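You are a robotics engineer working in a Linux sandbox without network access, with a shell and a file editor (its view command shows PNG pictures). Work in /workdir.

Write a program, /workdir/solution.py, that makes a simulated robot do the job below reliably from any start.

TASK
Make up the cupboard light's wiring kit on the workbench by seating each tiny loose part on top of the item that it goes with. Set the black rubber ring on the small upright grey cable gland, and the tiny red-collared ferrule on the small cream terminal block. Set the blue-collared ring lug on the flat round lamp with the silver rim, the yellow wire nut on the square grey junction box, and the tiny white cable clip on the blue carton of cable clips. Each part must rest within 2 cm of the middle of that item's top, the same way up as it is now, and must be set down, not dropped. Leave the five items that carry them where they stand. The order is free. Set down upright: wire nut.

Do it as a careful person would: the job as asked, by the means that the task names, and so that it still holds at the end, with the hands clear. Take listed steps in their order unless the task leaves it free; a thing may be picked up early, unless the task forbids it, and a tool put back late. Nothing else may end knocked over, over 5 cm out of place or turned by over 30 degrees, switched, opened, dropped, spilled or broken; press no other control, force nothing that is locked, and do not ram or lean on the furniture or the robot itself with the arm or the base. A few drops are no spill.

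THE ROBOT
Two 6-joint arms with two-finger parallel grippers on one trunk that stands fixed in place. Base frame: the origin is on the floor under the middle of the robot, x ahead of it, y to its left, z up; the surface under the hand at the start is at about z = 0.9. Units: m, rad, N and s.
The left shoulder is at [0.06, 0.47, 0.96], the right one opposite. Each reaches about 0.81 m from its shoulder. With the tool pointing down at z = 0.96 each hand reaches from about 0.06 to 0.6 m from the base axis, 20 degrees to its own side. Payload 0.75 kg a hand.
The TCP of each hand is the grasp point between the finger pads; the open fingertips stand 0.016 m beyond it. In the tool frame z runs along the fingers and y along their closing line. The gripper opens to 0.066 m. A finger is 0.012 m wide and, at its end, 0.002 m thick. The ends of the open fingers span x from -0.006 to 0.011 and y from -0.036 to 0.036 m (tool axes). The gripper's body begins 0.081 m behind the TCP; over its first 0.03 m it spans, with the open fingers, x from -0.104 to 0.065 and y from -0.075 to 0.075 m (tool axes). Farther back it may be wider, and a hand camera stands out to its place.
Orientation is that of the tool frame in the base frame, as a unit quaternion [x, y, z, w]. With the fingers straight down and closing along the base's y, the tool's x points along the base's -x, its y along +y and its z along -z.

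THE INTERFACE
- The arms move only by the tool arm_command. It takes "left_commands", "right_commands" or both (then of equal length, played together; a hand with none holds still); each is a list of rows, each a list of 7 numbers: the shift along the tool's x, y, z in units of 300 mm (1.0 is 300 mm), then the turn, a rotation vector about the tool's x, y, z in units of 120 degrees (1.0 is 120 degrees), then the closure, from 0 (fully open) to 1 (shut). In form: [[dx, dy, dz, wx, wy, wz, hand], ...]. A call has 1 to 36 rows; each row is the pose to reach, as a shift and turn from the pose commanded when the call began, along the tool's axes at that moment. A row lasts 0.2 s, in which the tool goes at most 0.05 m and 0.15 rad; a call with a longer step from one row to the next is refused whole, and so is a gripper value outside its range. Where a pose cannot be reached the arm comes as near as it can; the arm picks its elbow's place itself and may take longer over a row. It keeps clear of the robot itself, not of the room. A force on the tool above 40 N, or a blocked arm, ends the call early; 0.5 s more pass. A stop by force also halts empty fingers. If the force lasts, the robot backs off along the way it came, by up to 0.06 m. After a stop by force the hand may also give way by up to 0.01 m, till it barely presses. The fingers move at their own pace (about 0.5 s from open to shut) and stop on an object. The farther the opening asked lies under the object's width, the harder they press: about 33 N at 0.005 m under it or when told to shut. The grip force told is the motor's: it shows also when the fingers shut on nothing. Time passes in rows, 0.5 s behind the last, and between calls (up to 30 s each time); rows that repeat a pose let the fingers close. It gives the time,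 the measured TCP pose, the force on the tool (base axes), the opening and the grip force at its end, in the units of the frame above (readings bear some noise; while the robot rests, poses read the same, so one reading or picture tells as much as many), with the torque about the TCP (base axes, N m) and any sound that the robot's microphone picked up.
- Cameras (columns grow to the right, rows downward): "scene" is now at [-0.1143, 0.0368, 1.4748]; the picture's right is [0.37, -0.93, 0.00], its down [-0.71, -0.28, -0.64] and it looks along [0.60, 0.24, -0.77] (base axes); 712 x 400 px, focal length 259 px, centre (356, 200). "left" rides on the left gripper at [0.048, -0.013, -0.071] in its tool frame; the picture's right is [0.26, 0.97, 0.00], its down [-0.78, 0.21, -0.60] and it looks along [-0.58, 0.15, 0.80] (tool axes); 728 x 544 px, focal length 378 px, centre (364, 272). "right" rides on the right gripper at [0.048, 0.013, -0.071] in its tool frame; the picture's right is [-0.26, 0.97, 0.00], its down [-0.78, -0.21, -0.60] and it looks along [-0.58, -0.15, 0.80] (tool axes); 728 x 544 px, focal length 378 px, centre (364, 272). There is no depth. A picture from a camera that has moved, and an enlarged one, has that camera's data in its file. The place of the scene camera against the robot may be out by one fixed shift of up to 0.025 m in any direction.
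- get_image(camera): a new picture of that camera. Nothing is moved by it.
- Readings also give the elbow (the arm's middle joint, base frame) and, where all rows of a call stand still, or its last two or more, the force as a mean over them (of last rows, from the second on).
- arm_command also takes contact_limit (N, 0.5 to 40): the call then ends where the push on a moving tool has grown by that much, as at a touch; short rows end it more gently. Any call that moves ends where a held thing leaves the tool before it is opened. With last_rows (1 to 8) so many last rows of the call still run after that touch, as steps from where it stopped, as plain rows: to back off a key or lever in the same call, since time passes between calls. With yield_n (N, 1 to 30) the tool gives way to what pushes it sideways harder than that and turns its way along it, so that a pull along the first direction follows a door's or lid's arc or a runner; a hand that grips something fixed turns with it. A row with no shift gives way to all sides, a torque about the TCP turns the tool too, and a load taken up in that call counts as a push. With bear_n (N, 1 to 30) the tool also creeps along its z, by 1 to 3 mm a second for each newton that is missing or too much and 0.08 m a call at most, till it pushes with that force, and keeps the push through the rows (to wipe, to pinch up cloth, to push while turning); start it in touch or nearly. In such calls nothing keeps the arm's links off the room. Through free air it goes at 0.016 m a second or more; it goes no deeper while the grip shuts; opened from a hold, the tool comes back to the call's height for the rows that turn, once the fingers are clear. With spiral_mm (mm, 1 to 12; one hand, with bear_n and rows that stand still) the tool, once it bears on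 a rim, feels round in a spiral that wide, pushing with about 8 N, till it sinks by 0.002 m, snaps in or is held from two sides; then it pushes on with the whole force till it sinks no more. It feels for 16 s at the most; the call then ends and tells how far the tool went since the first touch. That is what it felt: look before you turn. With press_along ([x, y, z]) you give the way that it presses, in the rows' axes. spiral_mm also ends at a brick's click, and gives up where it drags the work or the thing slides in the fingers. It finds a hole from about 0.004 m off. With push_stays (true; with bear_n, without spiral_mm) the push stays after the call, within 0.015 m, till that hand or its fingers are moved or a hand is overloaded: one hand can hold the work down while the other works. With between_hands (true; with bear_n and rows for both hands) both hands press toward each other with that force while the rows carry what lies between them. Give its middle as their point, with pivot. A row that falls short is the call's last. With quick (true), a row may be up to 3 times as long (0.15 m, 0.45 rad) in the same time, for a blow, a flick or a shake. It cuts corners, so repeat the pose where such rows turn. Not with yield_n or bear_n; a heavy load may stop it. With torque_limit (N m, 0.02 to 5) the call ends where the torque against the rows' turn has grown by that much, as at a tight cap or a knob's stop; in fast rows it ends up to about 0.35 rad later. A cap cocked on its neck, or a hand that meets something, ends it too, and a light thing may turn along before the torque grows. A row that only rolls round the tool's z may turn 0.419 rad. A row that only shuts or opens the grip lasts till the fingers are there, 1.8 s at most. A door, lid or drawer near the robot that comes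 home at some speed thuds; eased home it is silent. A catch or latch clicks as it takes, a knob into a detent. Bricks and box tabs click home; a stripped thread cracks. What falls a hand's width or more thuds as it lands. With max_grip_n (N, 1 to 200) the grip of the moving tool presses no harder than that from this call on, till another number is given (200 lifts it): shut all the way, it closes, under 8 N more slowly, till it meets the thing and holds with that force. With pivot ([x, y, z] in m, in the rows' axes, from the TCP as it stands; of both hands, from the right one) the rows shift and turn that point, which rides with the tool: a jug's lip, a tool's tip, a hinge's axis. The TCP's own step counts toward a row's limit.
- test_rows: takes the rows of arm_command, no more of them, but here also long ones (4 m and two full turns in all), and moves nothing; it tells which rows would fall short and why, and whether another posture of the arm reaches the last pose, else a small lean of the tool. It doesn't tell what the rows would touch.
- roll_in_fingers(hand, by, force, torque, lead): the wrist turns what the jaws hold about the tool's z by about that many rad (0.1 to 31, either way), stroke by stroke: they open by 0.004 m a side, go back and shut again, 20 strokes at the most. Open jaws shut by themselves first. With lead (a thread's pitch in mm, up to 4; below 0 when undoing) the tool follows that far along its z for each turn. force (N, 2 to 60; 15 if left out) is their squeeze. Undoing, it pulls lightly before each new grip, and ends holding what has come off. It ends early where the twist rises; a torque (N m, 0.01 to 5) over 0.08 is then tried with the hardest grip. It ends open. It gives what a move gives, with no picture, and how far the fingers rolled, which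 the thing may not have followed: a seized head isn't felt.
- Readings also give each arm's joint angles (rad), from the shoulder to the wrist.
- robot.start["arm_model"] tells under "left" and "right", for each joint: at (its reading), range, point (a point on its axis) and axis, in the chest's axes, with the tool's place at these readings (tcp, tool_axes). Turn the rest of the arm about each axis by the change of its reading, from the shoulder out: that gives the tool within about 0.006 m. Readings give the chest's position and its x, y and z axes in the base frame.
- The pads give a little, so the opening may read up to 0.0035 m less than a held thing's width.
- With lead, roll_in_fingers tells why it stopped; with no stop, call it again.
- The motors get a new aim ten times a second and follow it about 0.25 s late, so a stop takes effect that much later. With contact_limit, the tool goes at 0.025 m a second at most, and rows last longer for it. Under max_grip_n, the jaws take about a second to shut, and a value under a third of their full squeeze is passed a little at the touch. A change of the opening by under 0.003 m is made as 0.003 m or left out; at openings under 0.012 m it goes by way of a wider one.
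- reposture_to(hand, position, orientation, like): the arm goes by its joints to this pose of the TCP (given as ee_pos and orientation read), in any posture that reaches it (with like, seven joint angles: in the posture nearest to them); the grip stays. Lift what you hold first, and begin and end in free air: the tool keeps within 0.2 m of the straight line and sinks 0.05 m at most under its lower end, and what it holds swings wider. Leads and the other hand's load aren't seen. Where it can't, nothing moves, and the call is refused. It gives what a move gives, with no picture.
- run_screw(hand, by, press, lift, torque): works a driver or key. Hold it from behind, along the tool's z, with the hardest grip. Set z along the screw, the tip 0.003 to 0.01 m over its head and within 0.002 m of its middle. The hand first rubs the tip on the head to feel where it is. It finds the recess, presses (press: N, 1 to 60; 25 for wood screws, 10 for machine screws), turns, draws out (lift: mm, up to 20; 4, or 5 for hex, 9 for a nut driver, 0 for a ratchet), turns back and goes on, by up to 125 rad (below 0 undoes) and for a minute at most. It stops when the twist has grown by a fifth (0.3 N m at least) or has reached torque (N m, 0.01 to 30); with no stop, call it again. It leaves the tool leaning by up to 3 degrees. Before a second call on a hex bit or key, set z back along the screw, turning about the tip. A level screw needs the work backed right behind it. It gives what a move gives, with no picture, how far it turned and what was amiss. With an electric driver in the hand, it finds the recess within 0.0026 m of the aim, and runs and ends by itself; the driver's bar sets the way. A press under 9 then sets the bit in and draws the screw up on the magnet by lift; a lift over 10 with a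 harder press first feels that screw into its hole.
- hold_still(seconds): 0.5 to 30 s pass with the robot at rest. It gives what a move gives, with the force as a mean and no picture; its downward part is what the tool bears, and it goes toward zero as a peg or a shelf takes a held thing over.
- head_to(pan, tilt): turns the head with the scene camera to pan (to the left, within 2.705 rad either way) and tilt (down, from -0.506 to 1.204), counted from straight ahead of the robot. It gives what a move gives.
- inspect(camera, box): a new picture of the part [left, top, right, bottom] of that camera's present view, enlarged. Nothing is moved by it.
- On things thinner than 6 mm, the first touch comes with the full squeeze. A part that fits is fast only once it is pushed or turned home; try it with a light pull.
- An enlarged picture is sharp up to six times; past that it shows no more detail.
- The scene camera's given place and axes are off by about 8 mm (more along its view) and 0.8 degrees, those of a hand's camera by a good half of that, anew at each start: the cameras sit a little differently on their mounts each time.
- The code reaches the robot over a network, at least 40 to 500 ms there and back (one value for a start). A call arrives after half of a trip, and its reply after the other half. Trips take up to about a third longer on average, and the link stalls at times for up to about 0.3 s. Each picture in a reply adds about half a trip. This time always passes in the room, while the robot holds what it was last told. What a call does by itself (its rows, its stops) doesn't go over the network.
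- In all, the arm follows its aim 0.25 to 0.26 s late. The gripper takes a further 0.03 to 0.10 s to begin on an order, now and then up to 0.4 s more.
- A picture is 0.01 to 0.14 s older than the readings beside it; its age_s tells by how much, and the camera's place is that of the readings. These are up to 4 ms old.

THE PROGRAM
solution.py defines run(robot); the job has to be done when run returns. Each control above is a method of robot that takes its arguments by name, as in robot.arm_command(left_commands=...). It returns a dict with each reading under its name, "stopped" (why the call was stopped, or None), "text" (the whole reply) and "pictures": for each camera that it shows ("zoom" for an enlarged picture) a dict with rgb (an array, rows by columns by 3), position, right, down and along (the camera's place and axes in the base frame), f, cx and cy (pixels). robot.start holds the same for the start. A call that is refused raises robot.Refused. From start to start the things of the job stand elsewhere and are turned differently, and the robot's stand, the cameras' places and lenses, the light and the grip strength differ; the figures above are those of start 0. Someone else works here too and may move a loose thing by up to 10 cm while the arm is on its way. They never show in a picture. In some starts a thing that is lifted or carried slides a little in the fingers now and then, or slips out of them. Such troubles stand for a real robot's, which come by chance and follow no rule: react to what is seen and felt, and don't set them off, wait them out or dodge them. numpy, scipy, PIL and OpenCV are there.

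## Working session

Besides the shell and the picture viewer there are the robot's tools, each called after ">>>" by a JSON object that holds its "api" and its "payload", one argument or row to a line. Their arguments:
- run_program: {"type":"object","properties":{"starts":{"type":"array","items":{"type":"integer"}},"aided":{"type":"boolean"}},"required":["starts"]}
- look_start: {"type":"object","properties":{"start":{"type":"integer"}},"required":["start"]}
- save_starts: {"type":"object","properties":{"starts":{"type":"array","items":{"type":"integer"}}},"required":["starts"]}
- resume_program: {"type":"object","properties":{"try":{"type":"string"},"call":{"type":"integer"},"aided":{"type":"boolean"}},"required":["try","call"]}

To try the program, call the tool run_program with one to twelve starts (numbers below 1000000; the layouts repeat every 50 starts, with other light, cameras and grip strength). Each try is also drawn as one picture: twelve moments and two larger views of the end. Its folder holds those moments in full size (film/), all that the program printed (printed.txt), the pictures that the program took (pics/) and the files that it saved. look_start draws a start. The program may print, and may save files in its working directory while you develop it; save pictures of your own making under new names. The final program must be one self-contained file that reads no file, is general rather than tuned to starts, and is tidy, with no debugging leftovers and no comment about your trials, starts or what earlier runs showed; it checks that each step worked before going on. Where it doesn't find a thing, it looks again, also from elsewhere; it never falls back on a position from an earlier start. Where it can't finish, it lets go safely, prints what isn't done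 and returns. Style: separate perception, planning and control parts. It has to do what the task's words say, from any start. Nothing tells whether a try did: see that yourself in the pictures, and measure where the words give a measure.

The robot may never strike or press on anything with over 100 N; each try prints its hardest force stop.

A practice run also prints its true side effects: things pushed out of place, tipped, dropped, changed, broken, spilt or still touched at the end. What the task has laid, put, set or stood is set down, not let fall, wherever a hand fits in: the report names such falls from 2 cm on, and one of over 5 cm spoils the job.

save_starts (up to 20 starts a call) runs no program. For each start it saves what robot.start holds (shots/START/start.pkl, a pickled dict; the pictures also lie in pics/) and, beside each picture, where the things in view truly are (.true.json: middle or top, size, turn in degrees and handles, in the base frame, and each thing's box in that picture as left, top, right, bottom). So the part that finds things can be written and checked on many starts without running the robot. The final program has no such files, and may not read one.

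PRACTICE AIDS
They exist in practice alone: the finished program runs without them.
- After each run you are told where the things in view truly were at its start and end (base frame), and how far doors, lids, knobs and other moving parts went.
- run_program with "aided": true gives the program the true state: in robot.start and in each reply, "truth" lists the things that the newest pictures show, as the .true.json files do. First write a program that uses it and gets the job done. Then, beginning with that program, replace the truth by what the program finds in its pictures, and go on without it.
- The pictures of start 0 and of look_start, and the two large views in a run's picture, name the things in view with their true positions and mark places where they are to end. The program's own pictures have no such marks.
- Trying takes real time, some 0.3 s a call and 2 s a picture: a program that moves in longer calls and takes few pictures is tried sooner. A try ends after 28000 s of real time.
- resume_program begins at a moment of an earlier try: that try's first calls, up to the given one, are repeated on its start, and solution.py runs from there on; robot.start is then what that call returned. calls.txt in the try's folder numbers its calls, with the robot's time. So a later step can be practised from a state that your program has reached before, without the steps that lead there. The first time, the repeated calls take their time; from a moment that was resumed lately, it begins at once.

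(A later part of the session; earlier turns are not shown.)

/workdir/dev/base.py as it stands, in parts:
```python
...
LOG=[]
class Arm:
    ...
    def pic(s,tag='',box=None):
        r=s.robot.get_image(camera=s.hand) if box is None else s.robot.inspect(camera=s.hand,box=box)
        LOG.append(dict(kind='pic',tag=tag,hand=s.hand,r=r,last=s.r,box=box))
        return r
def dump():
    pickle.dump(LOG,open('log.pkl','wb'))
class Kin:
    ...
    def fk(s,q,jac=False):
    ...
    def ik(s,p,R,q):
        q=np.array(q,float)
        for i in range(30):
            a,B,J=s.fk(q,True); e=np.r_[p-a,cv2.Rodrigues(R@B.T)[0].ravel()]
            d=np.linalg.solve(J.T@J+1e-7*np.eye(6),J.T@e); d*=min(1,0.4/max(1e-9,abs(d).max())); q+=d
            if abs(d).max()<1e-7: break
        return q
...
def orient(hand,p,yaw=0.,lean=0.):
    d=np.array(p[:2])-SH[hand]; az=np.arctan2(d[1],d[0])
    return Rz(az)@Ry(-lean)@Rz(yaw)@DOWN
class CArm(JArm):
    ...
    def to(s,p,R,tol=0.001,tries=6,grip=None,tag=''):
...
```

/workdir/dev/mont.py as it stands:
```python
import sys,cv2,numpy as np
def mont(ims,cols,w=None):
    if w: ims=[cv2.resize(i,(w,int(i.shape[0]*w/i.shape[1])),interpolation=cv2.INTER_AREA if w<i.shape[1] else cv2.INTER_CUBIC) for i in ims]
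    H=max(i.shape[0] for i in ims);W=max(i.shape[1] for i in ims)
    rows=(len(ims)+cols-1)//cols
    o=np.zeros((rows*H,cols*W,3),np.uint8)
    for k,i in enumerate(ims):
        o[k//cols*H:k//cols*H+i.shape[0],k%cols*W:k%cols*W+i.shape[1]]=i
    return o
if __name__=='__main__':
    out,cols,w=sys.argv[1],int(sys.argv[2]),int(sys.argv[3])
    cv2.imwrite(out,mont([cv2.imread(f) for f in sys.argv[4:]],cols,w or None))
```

View /tmp/n1.png

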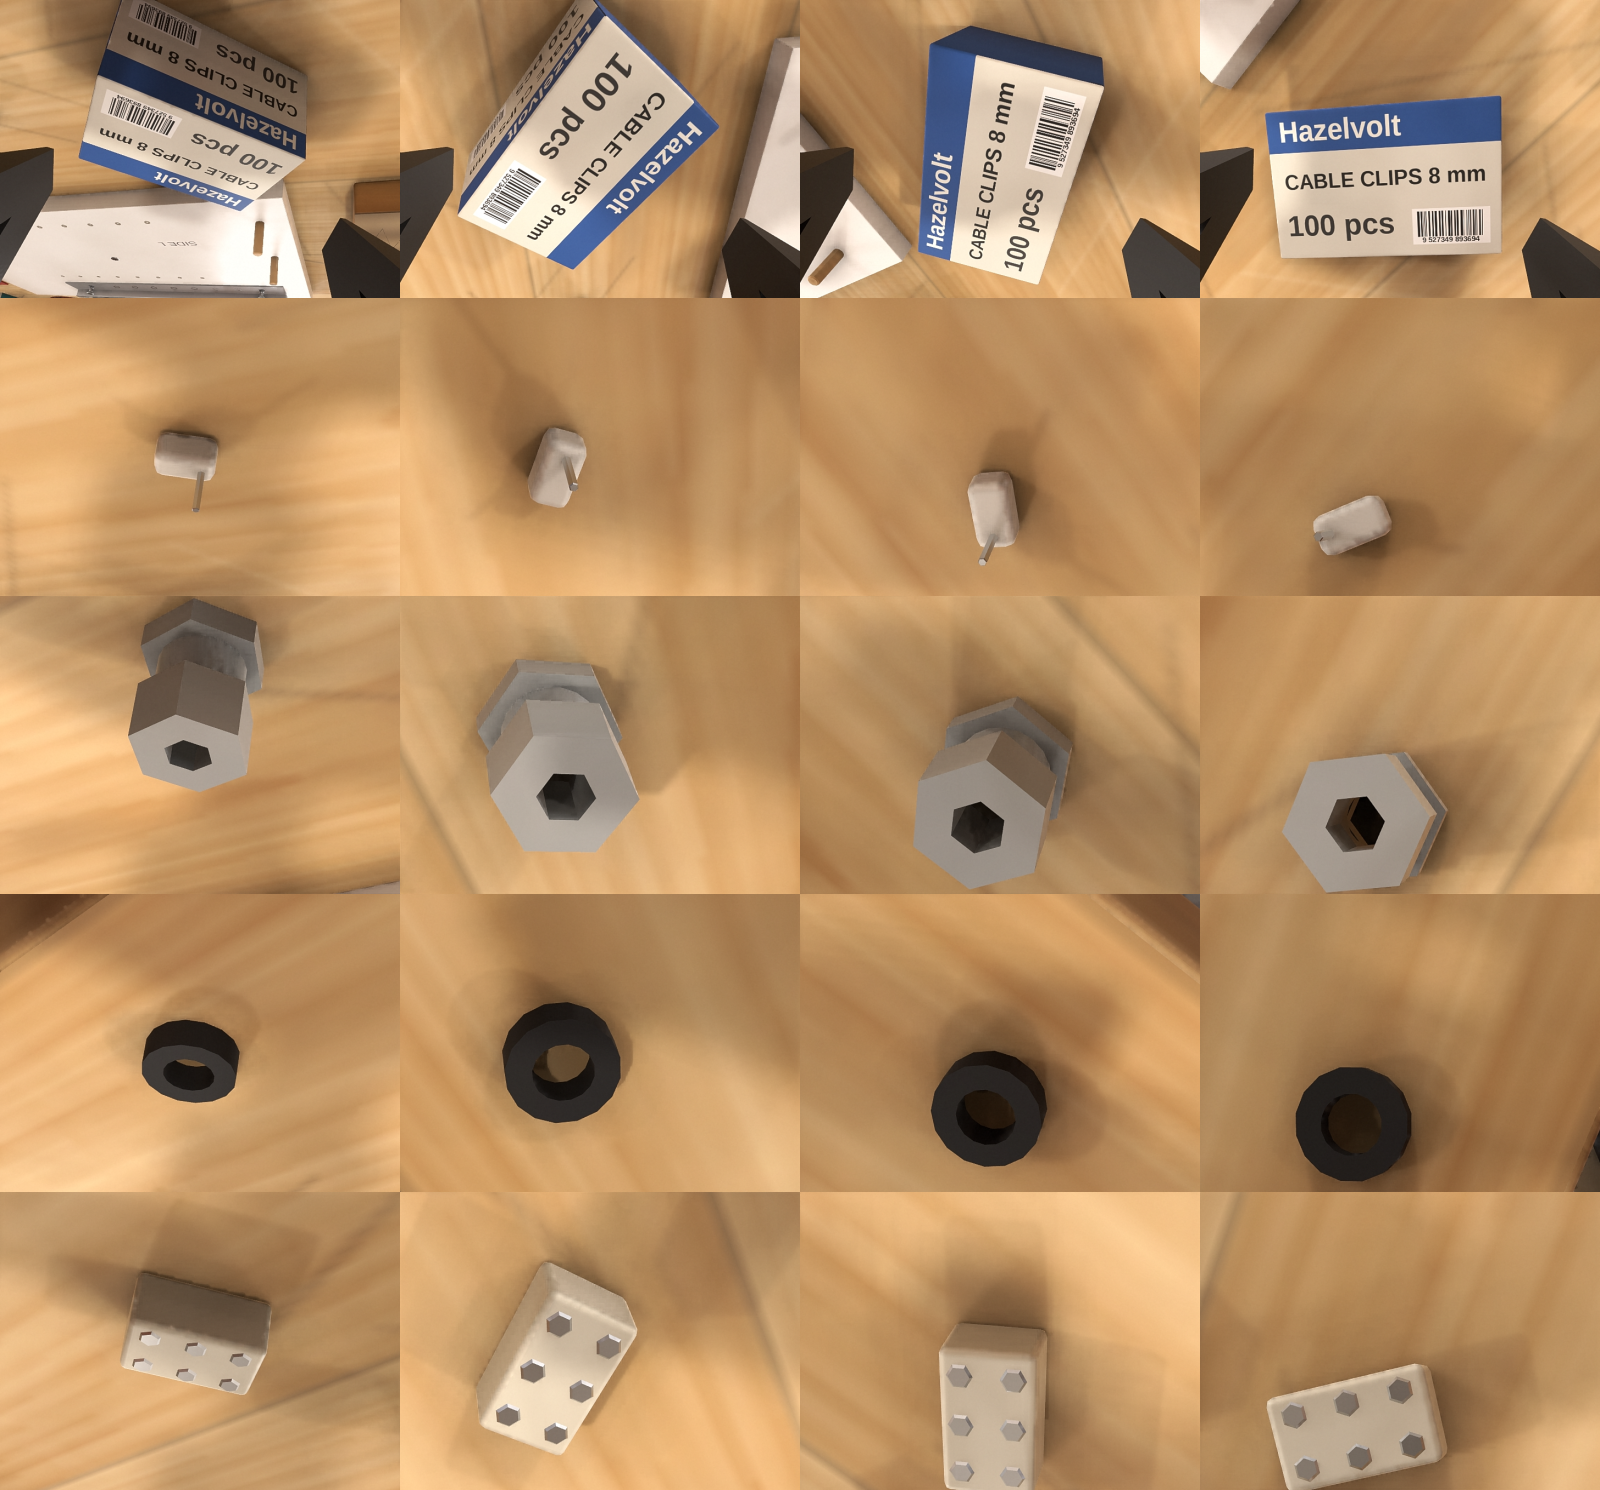

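View /tmp/n2.png

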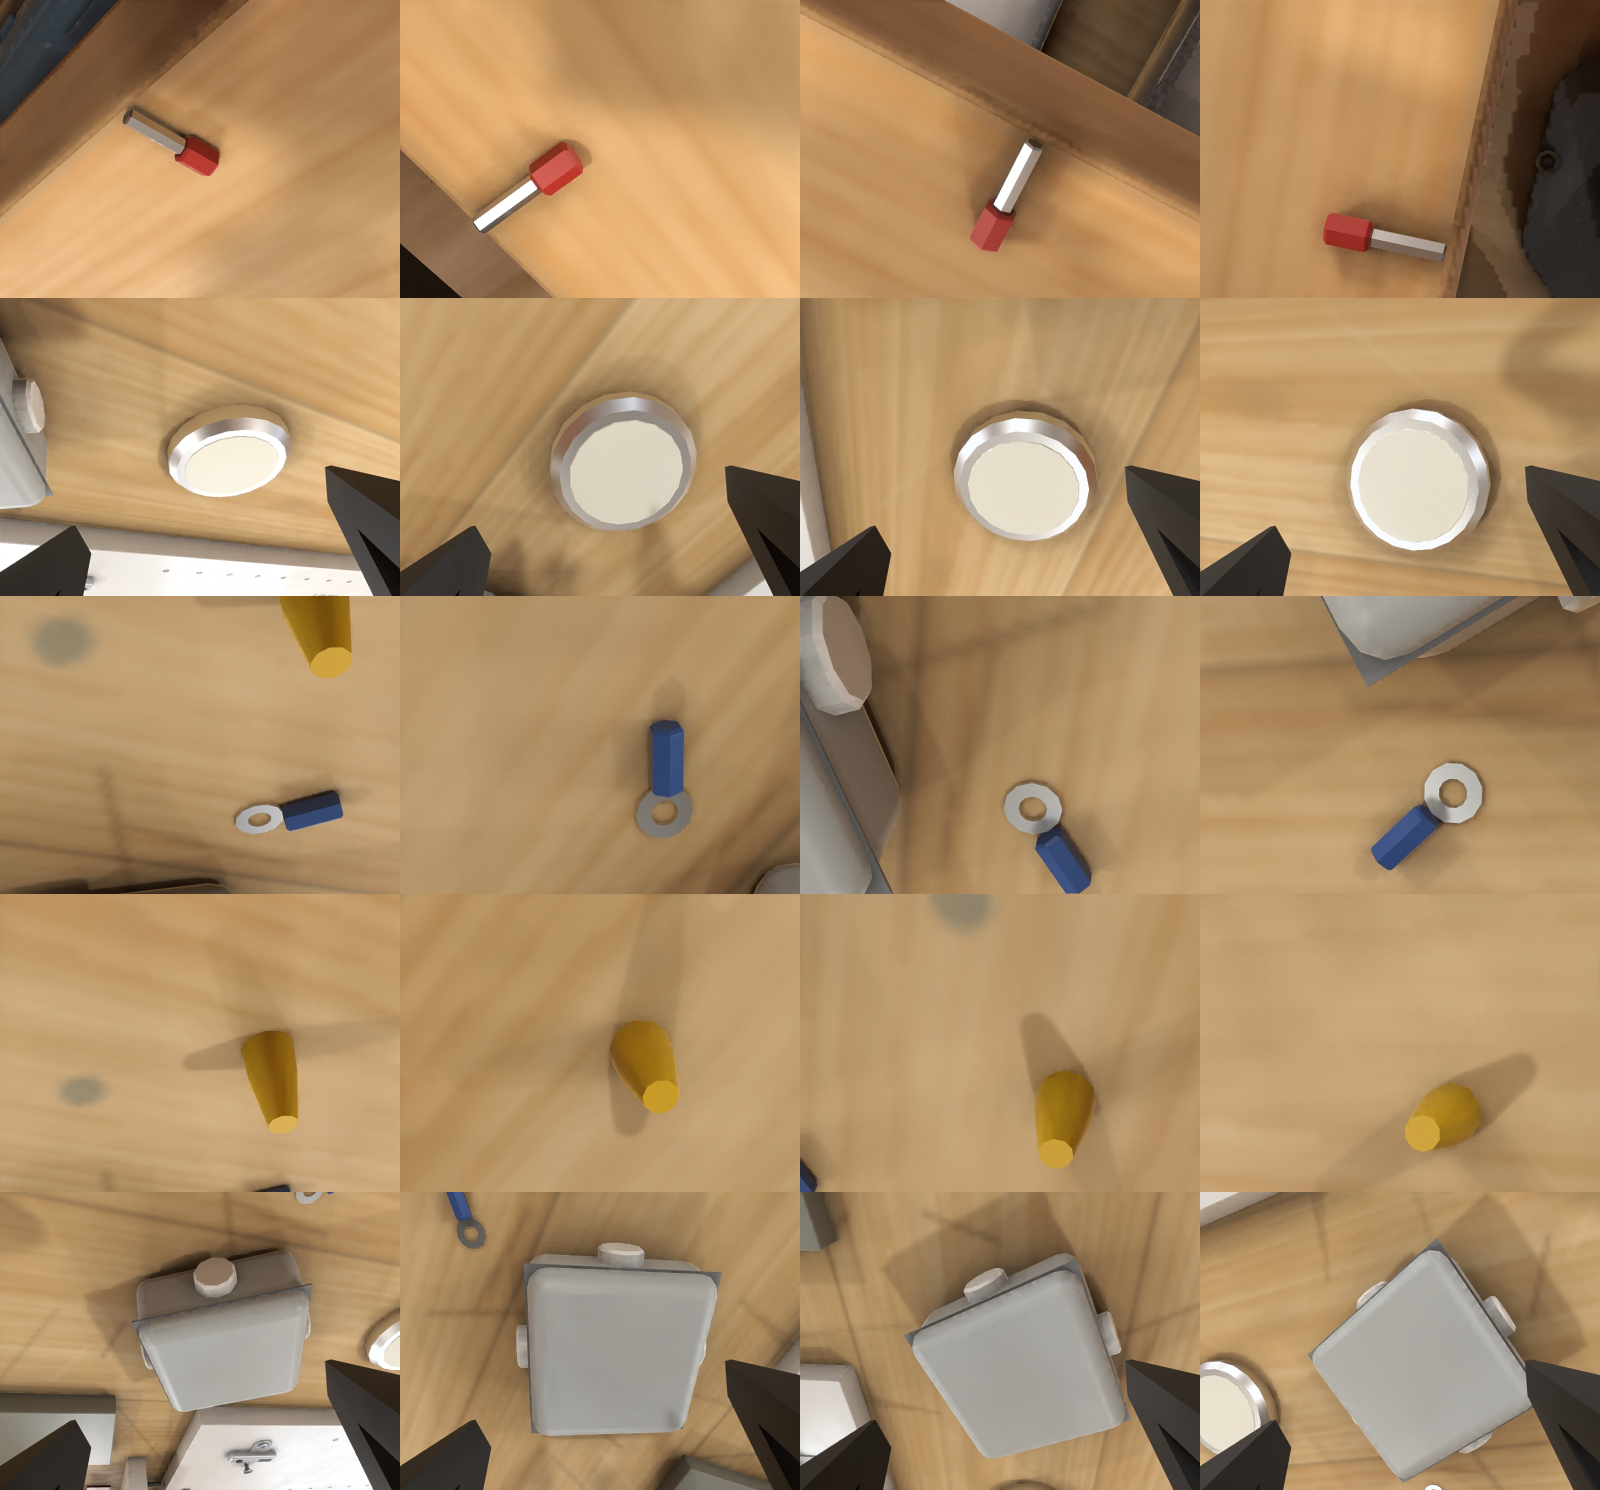

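View /tmp/n3.png

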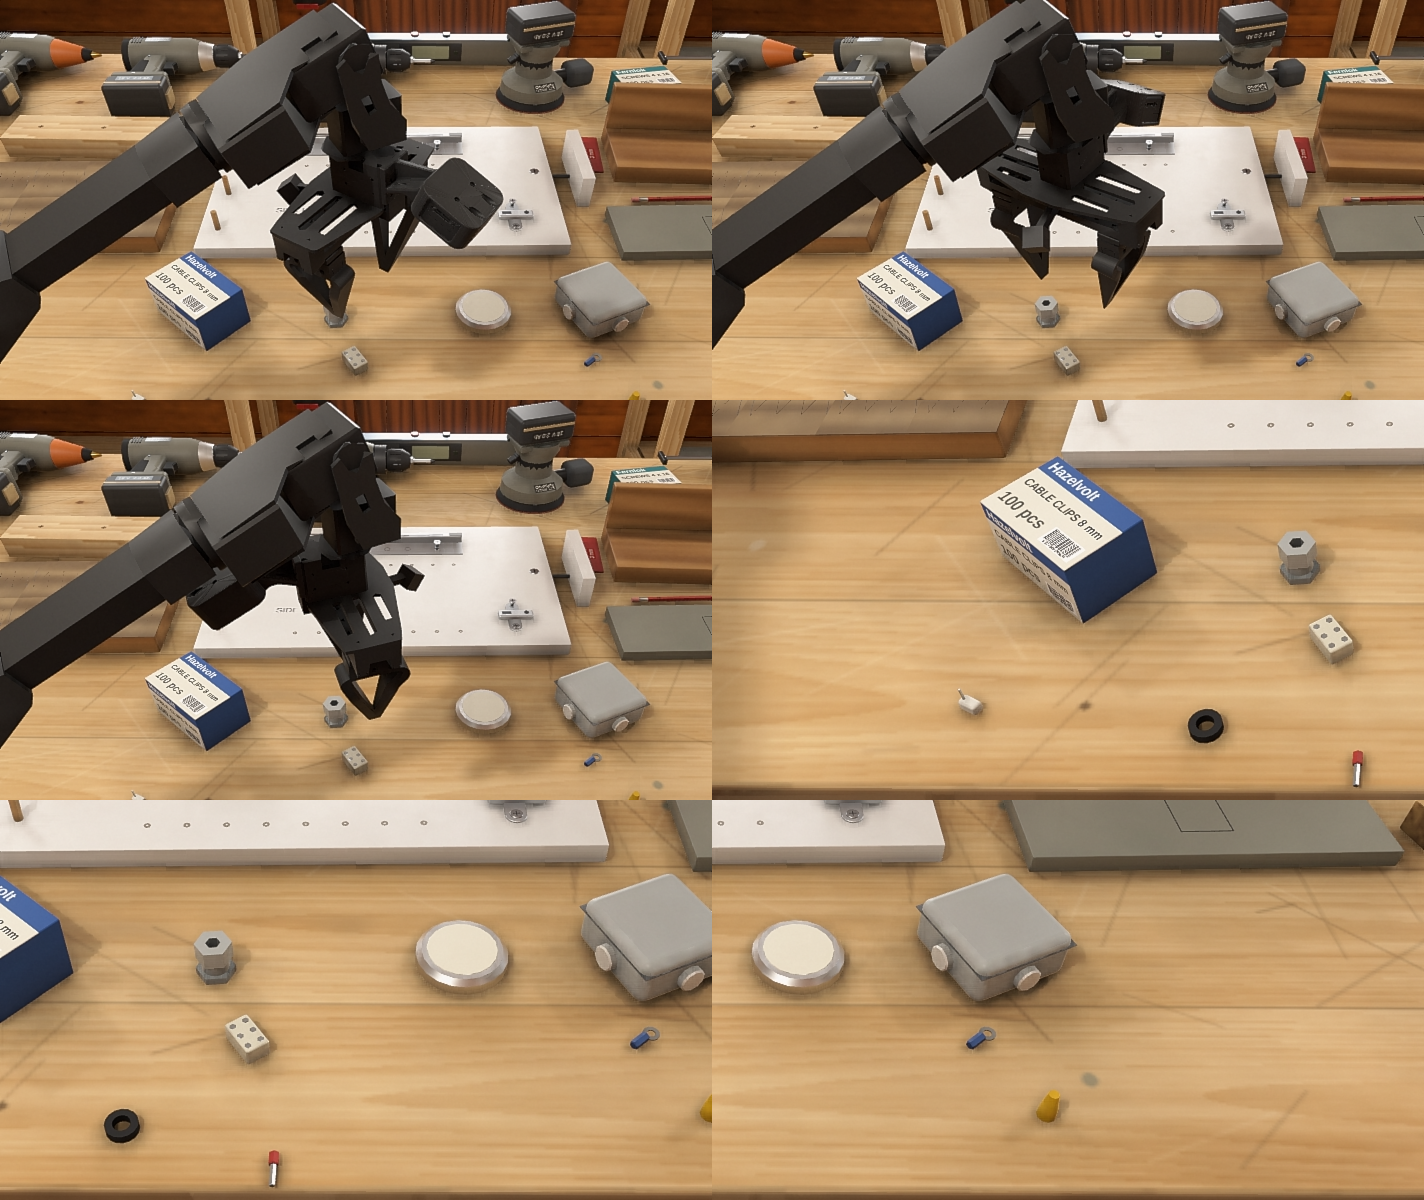

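```bash
cd /workdir/dev; cat > a2.py <<'E'
from base import *
from mont import mont
L=pickle.load(open('../runs/005_start5/log.pkl','rb'))
Z=[e for e in L if e['kind']=='pic' and e['tag']=='finger']
ims=[]
for e in Z:
    im=e['r']['pictures'][e['hand']]['rgb'][140:360,150:580,::-1]
    ims.append((255*(im/255.)**0.55).astype(np.uint8)); print(e['last'][e['hand']+'_opening'])
cv2.imwrite('/tmp/n1.png',mont([ims[i] for i in (0,6,2,8,4,10)],2,774))
E
python3 a2.py
```

```text
0.0659
0.05
0.0331
0.0199
0.0101
0.0
0.0659
0.05
0.0331
0.0199
0.0101
0.0
```

View /tmp/n1.png

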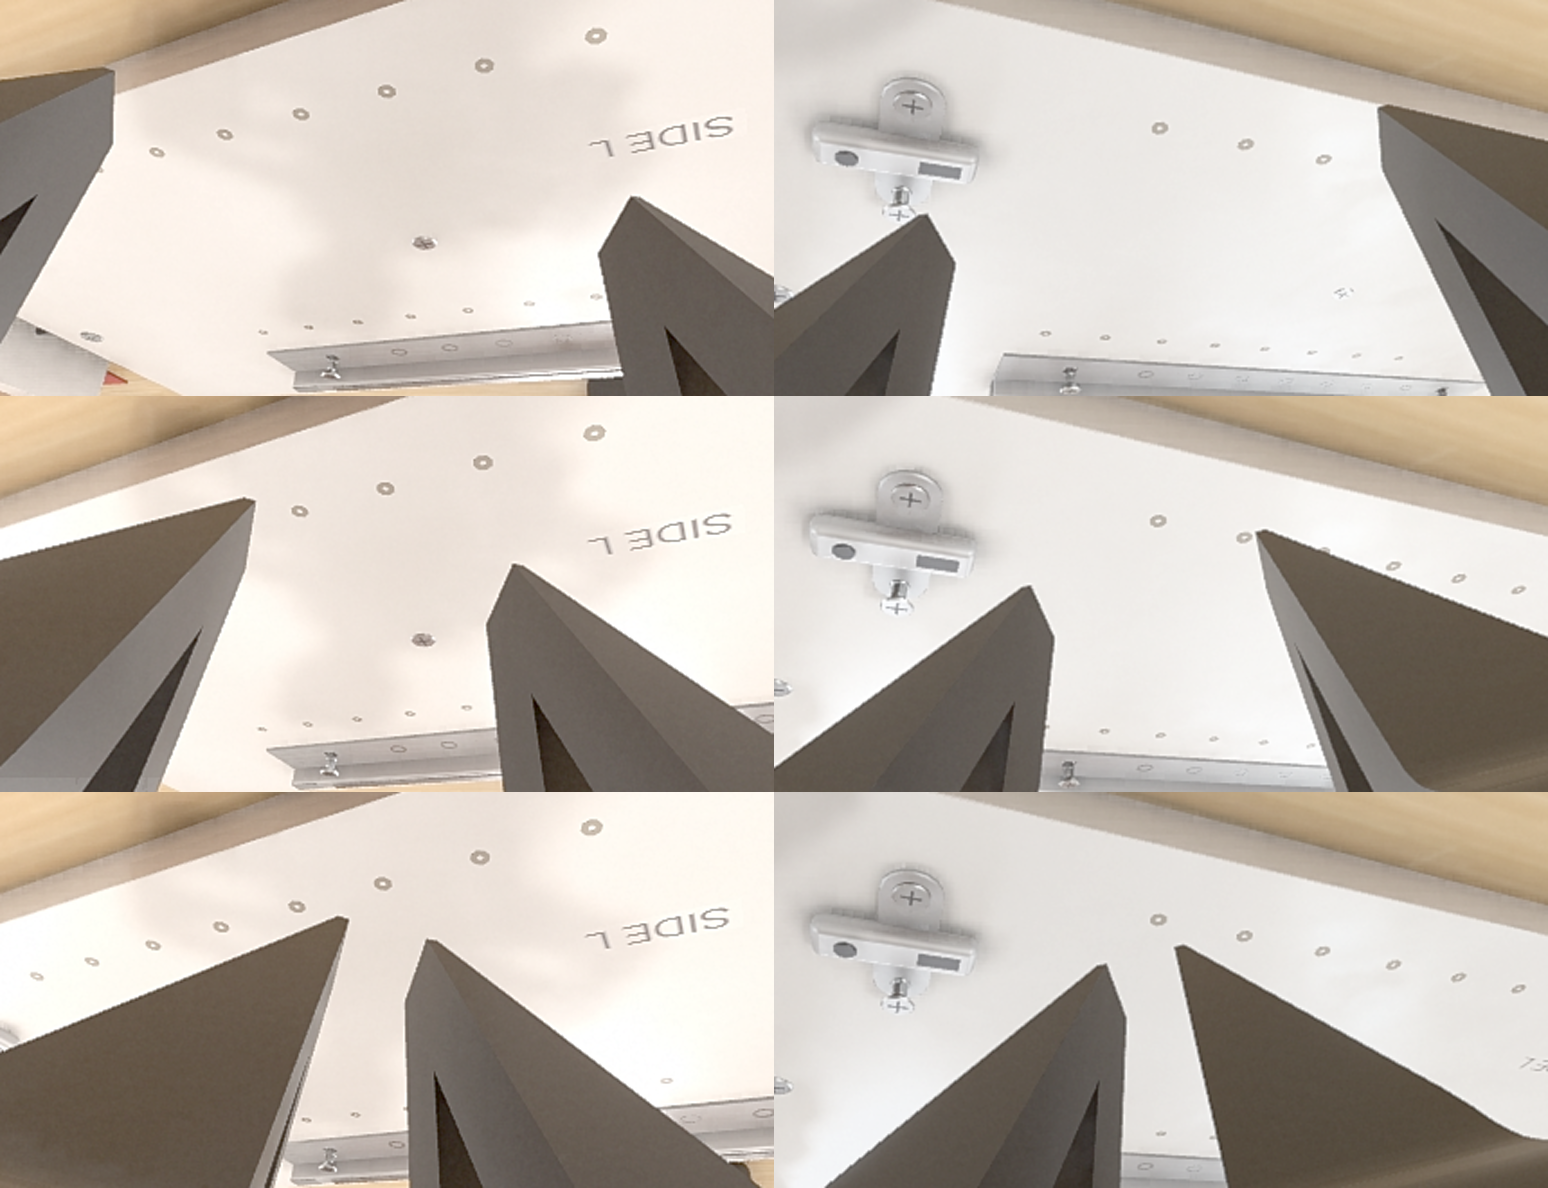

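```bash
cd /workdir; cat dev/base.py > solution.py; cat >> solution.py <<'E'
def scene(robot,tag,y=None):
    if y is None: r=robot.get_image(camera='scene'); scene.c=r['pictures']['scene']; box=None
    else:
        c=scene.c; P=np.array([[x,y+d,z] for x,z in((0.21,0.9),(0.6,0.95)) for d in(-0.2,0.2)])
        v=(P-c['position'])@np.array([c['right'],c['down'],c['along']]).T; u=c['f']*v[:,:2]/v[:,2:]+[356,200]
        box=[int(x) for x in np.r_[np.maximum(u.min(0),0),np.minimum(u.max(0),[712,400])]]
        r=robot.inspect(camera='scene',box=box)
    LOG.append(dict(kind='pic',tag=tag,hand='scene',r=r,box=box))
def run(robot):
    import builtins
    global print
    print=lambda *a,**k:None
    LOG.append(dict(kind='start',r=robot.start))
    rng=np.random.default_rng(int(abs(robot.start['left_ee_pos'][0])*1e4))
    L,Rr=CArm(robot,'left'),CArm(robot,'right')
    park={'left':[0.33,0.62,1.12],'right':[0.33,-0.62,1.12]}
    for a in (L,Rr):
        a.to(park[a.hand],orient(a.hand,park[a.hand]),tol=0.01)
    robot.head_to(pan=0.,tilt=0.8); scene(robot,'s')
    T={t['name']:t for t in LOG[-1]['r']['truth']+robot.start['truth']}
    for y in (0.3,0,-0.3): scene(robot,'tile',y)
    for arm,names in ((L,['cable clip box','six millimetre cable clip','cable gland','grommet','three way terminal strip','wire ferrule']),(Rr,['cupboard downlight','ring lug','wire nut','surface junction box'])):
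        s=1 if arm is L else -1
        for p,yaw,g in (([0.36,0.25*s,1.1],0,0),([0.36,0.15*s,1.1],-1.2*s,0.7),([0.42,0.2*s,1.07],2.4*s,0)):
            arm.to(p,orient(arm.hand,p,yaw,0.1),tol=0.01,grip=g); arm.pic('high')
        for n in names:
            if n not in T: continue
            c=np.array(T[n]['centre']); top=T[n]['foot_top_z'][1]; big=max(T[n]['size'])>0.05
            near=min(np.linalg.norm(c[:2]-T[k]['centre'][:2]) for k in ('cable clip box','surface junction box'))<0.13
            yaw=rng.uniform(-1.3,1.3) if rng.random()<0.7 else rng.choice([-1,1])*rng.uniform(2,2.9)
            for k,z in enumerate((max(1.02,top+0.09),max(top+0.055,0.995 if near else 0.965))):
                for lean in (0,8,16,24,30):
                    R=orient(arm.hand,c,yaw,np.radians(lean))
                    d=R[:,2]; p=np.array([c[0],c[1],top])+d*(z-top)/d[2]
                    q=arm.k.ik(p,R,np.r_[arm.q[0],0.3,1.2,0,1.5,arm.q[5]*0+(yaw if arm is L else -yaw)*0])
                    if np.linalg.norm(arm.k.fk(q)[0]-p)<1e-4 and q[2]>0.45: break
                else: continue
                if k==0: arm.to([0.5*(p[0]+arm.p[0])-0.03,0.5*(p[1]+arm.p[1])+0.03*s,1.05],orient(arm.hand,c,0,0.3),tol=0.03,grip=0 if rng.random()<0.4 else 0.55)
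                if arm.to(p,R,tol=0.003,tries=2,tag=f'{n} {yaw}'):
                    if k==0: arm.pic(f'mid:{n}')
                    else: arm.pic(f'low:{n}',None if big else [182,60,546,332])
            arm.to(arm.p-0.04*arm.R[:,2],arm.R,tol=0.02)
        arm.to([0.36,0.3*s,1.08],orient(arm.hand,[0.36,0.3*s]),tol=0.02)
        arm.to(park[arm.hand],orient(arm.hand,park[arm.hand]),tol=0.01,grip=0)
    dump()
E
```

```text
(no output)
```

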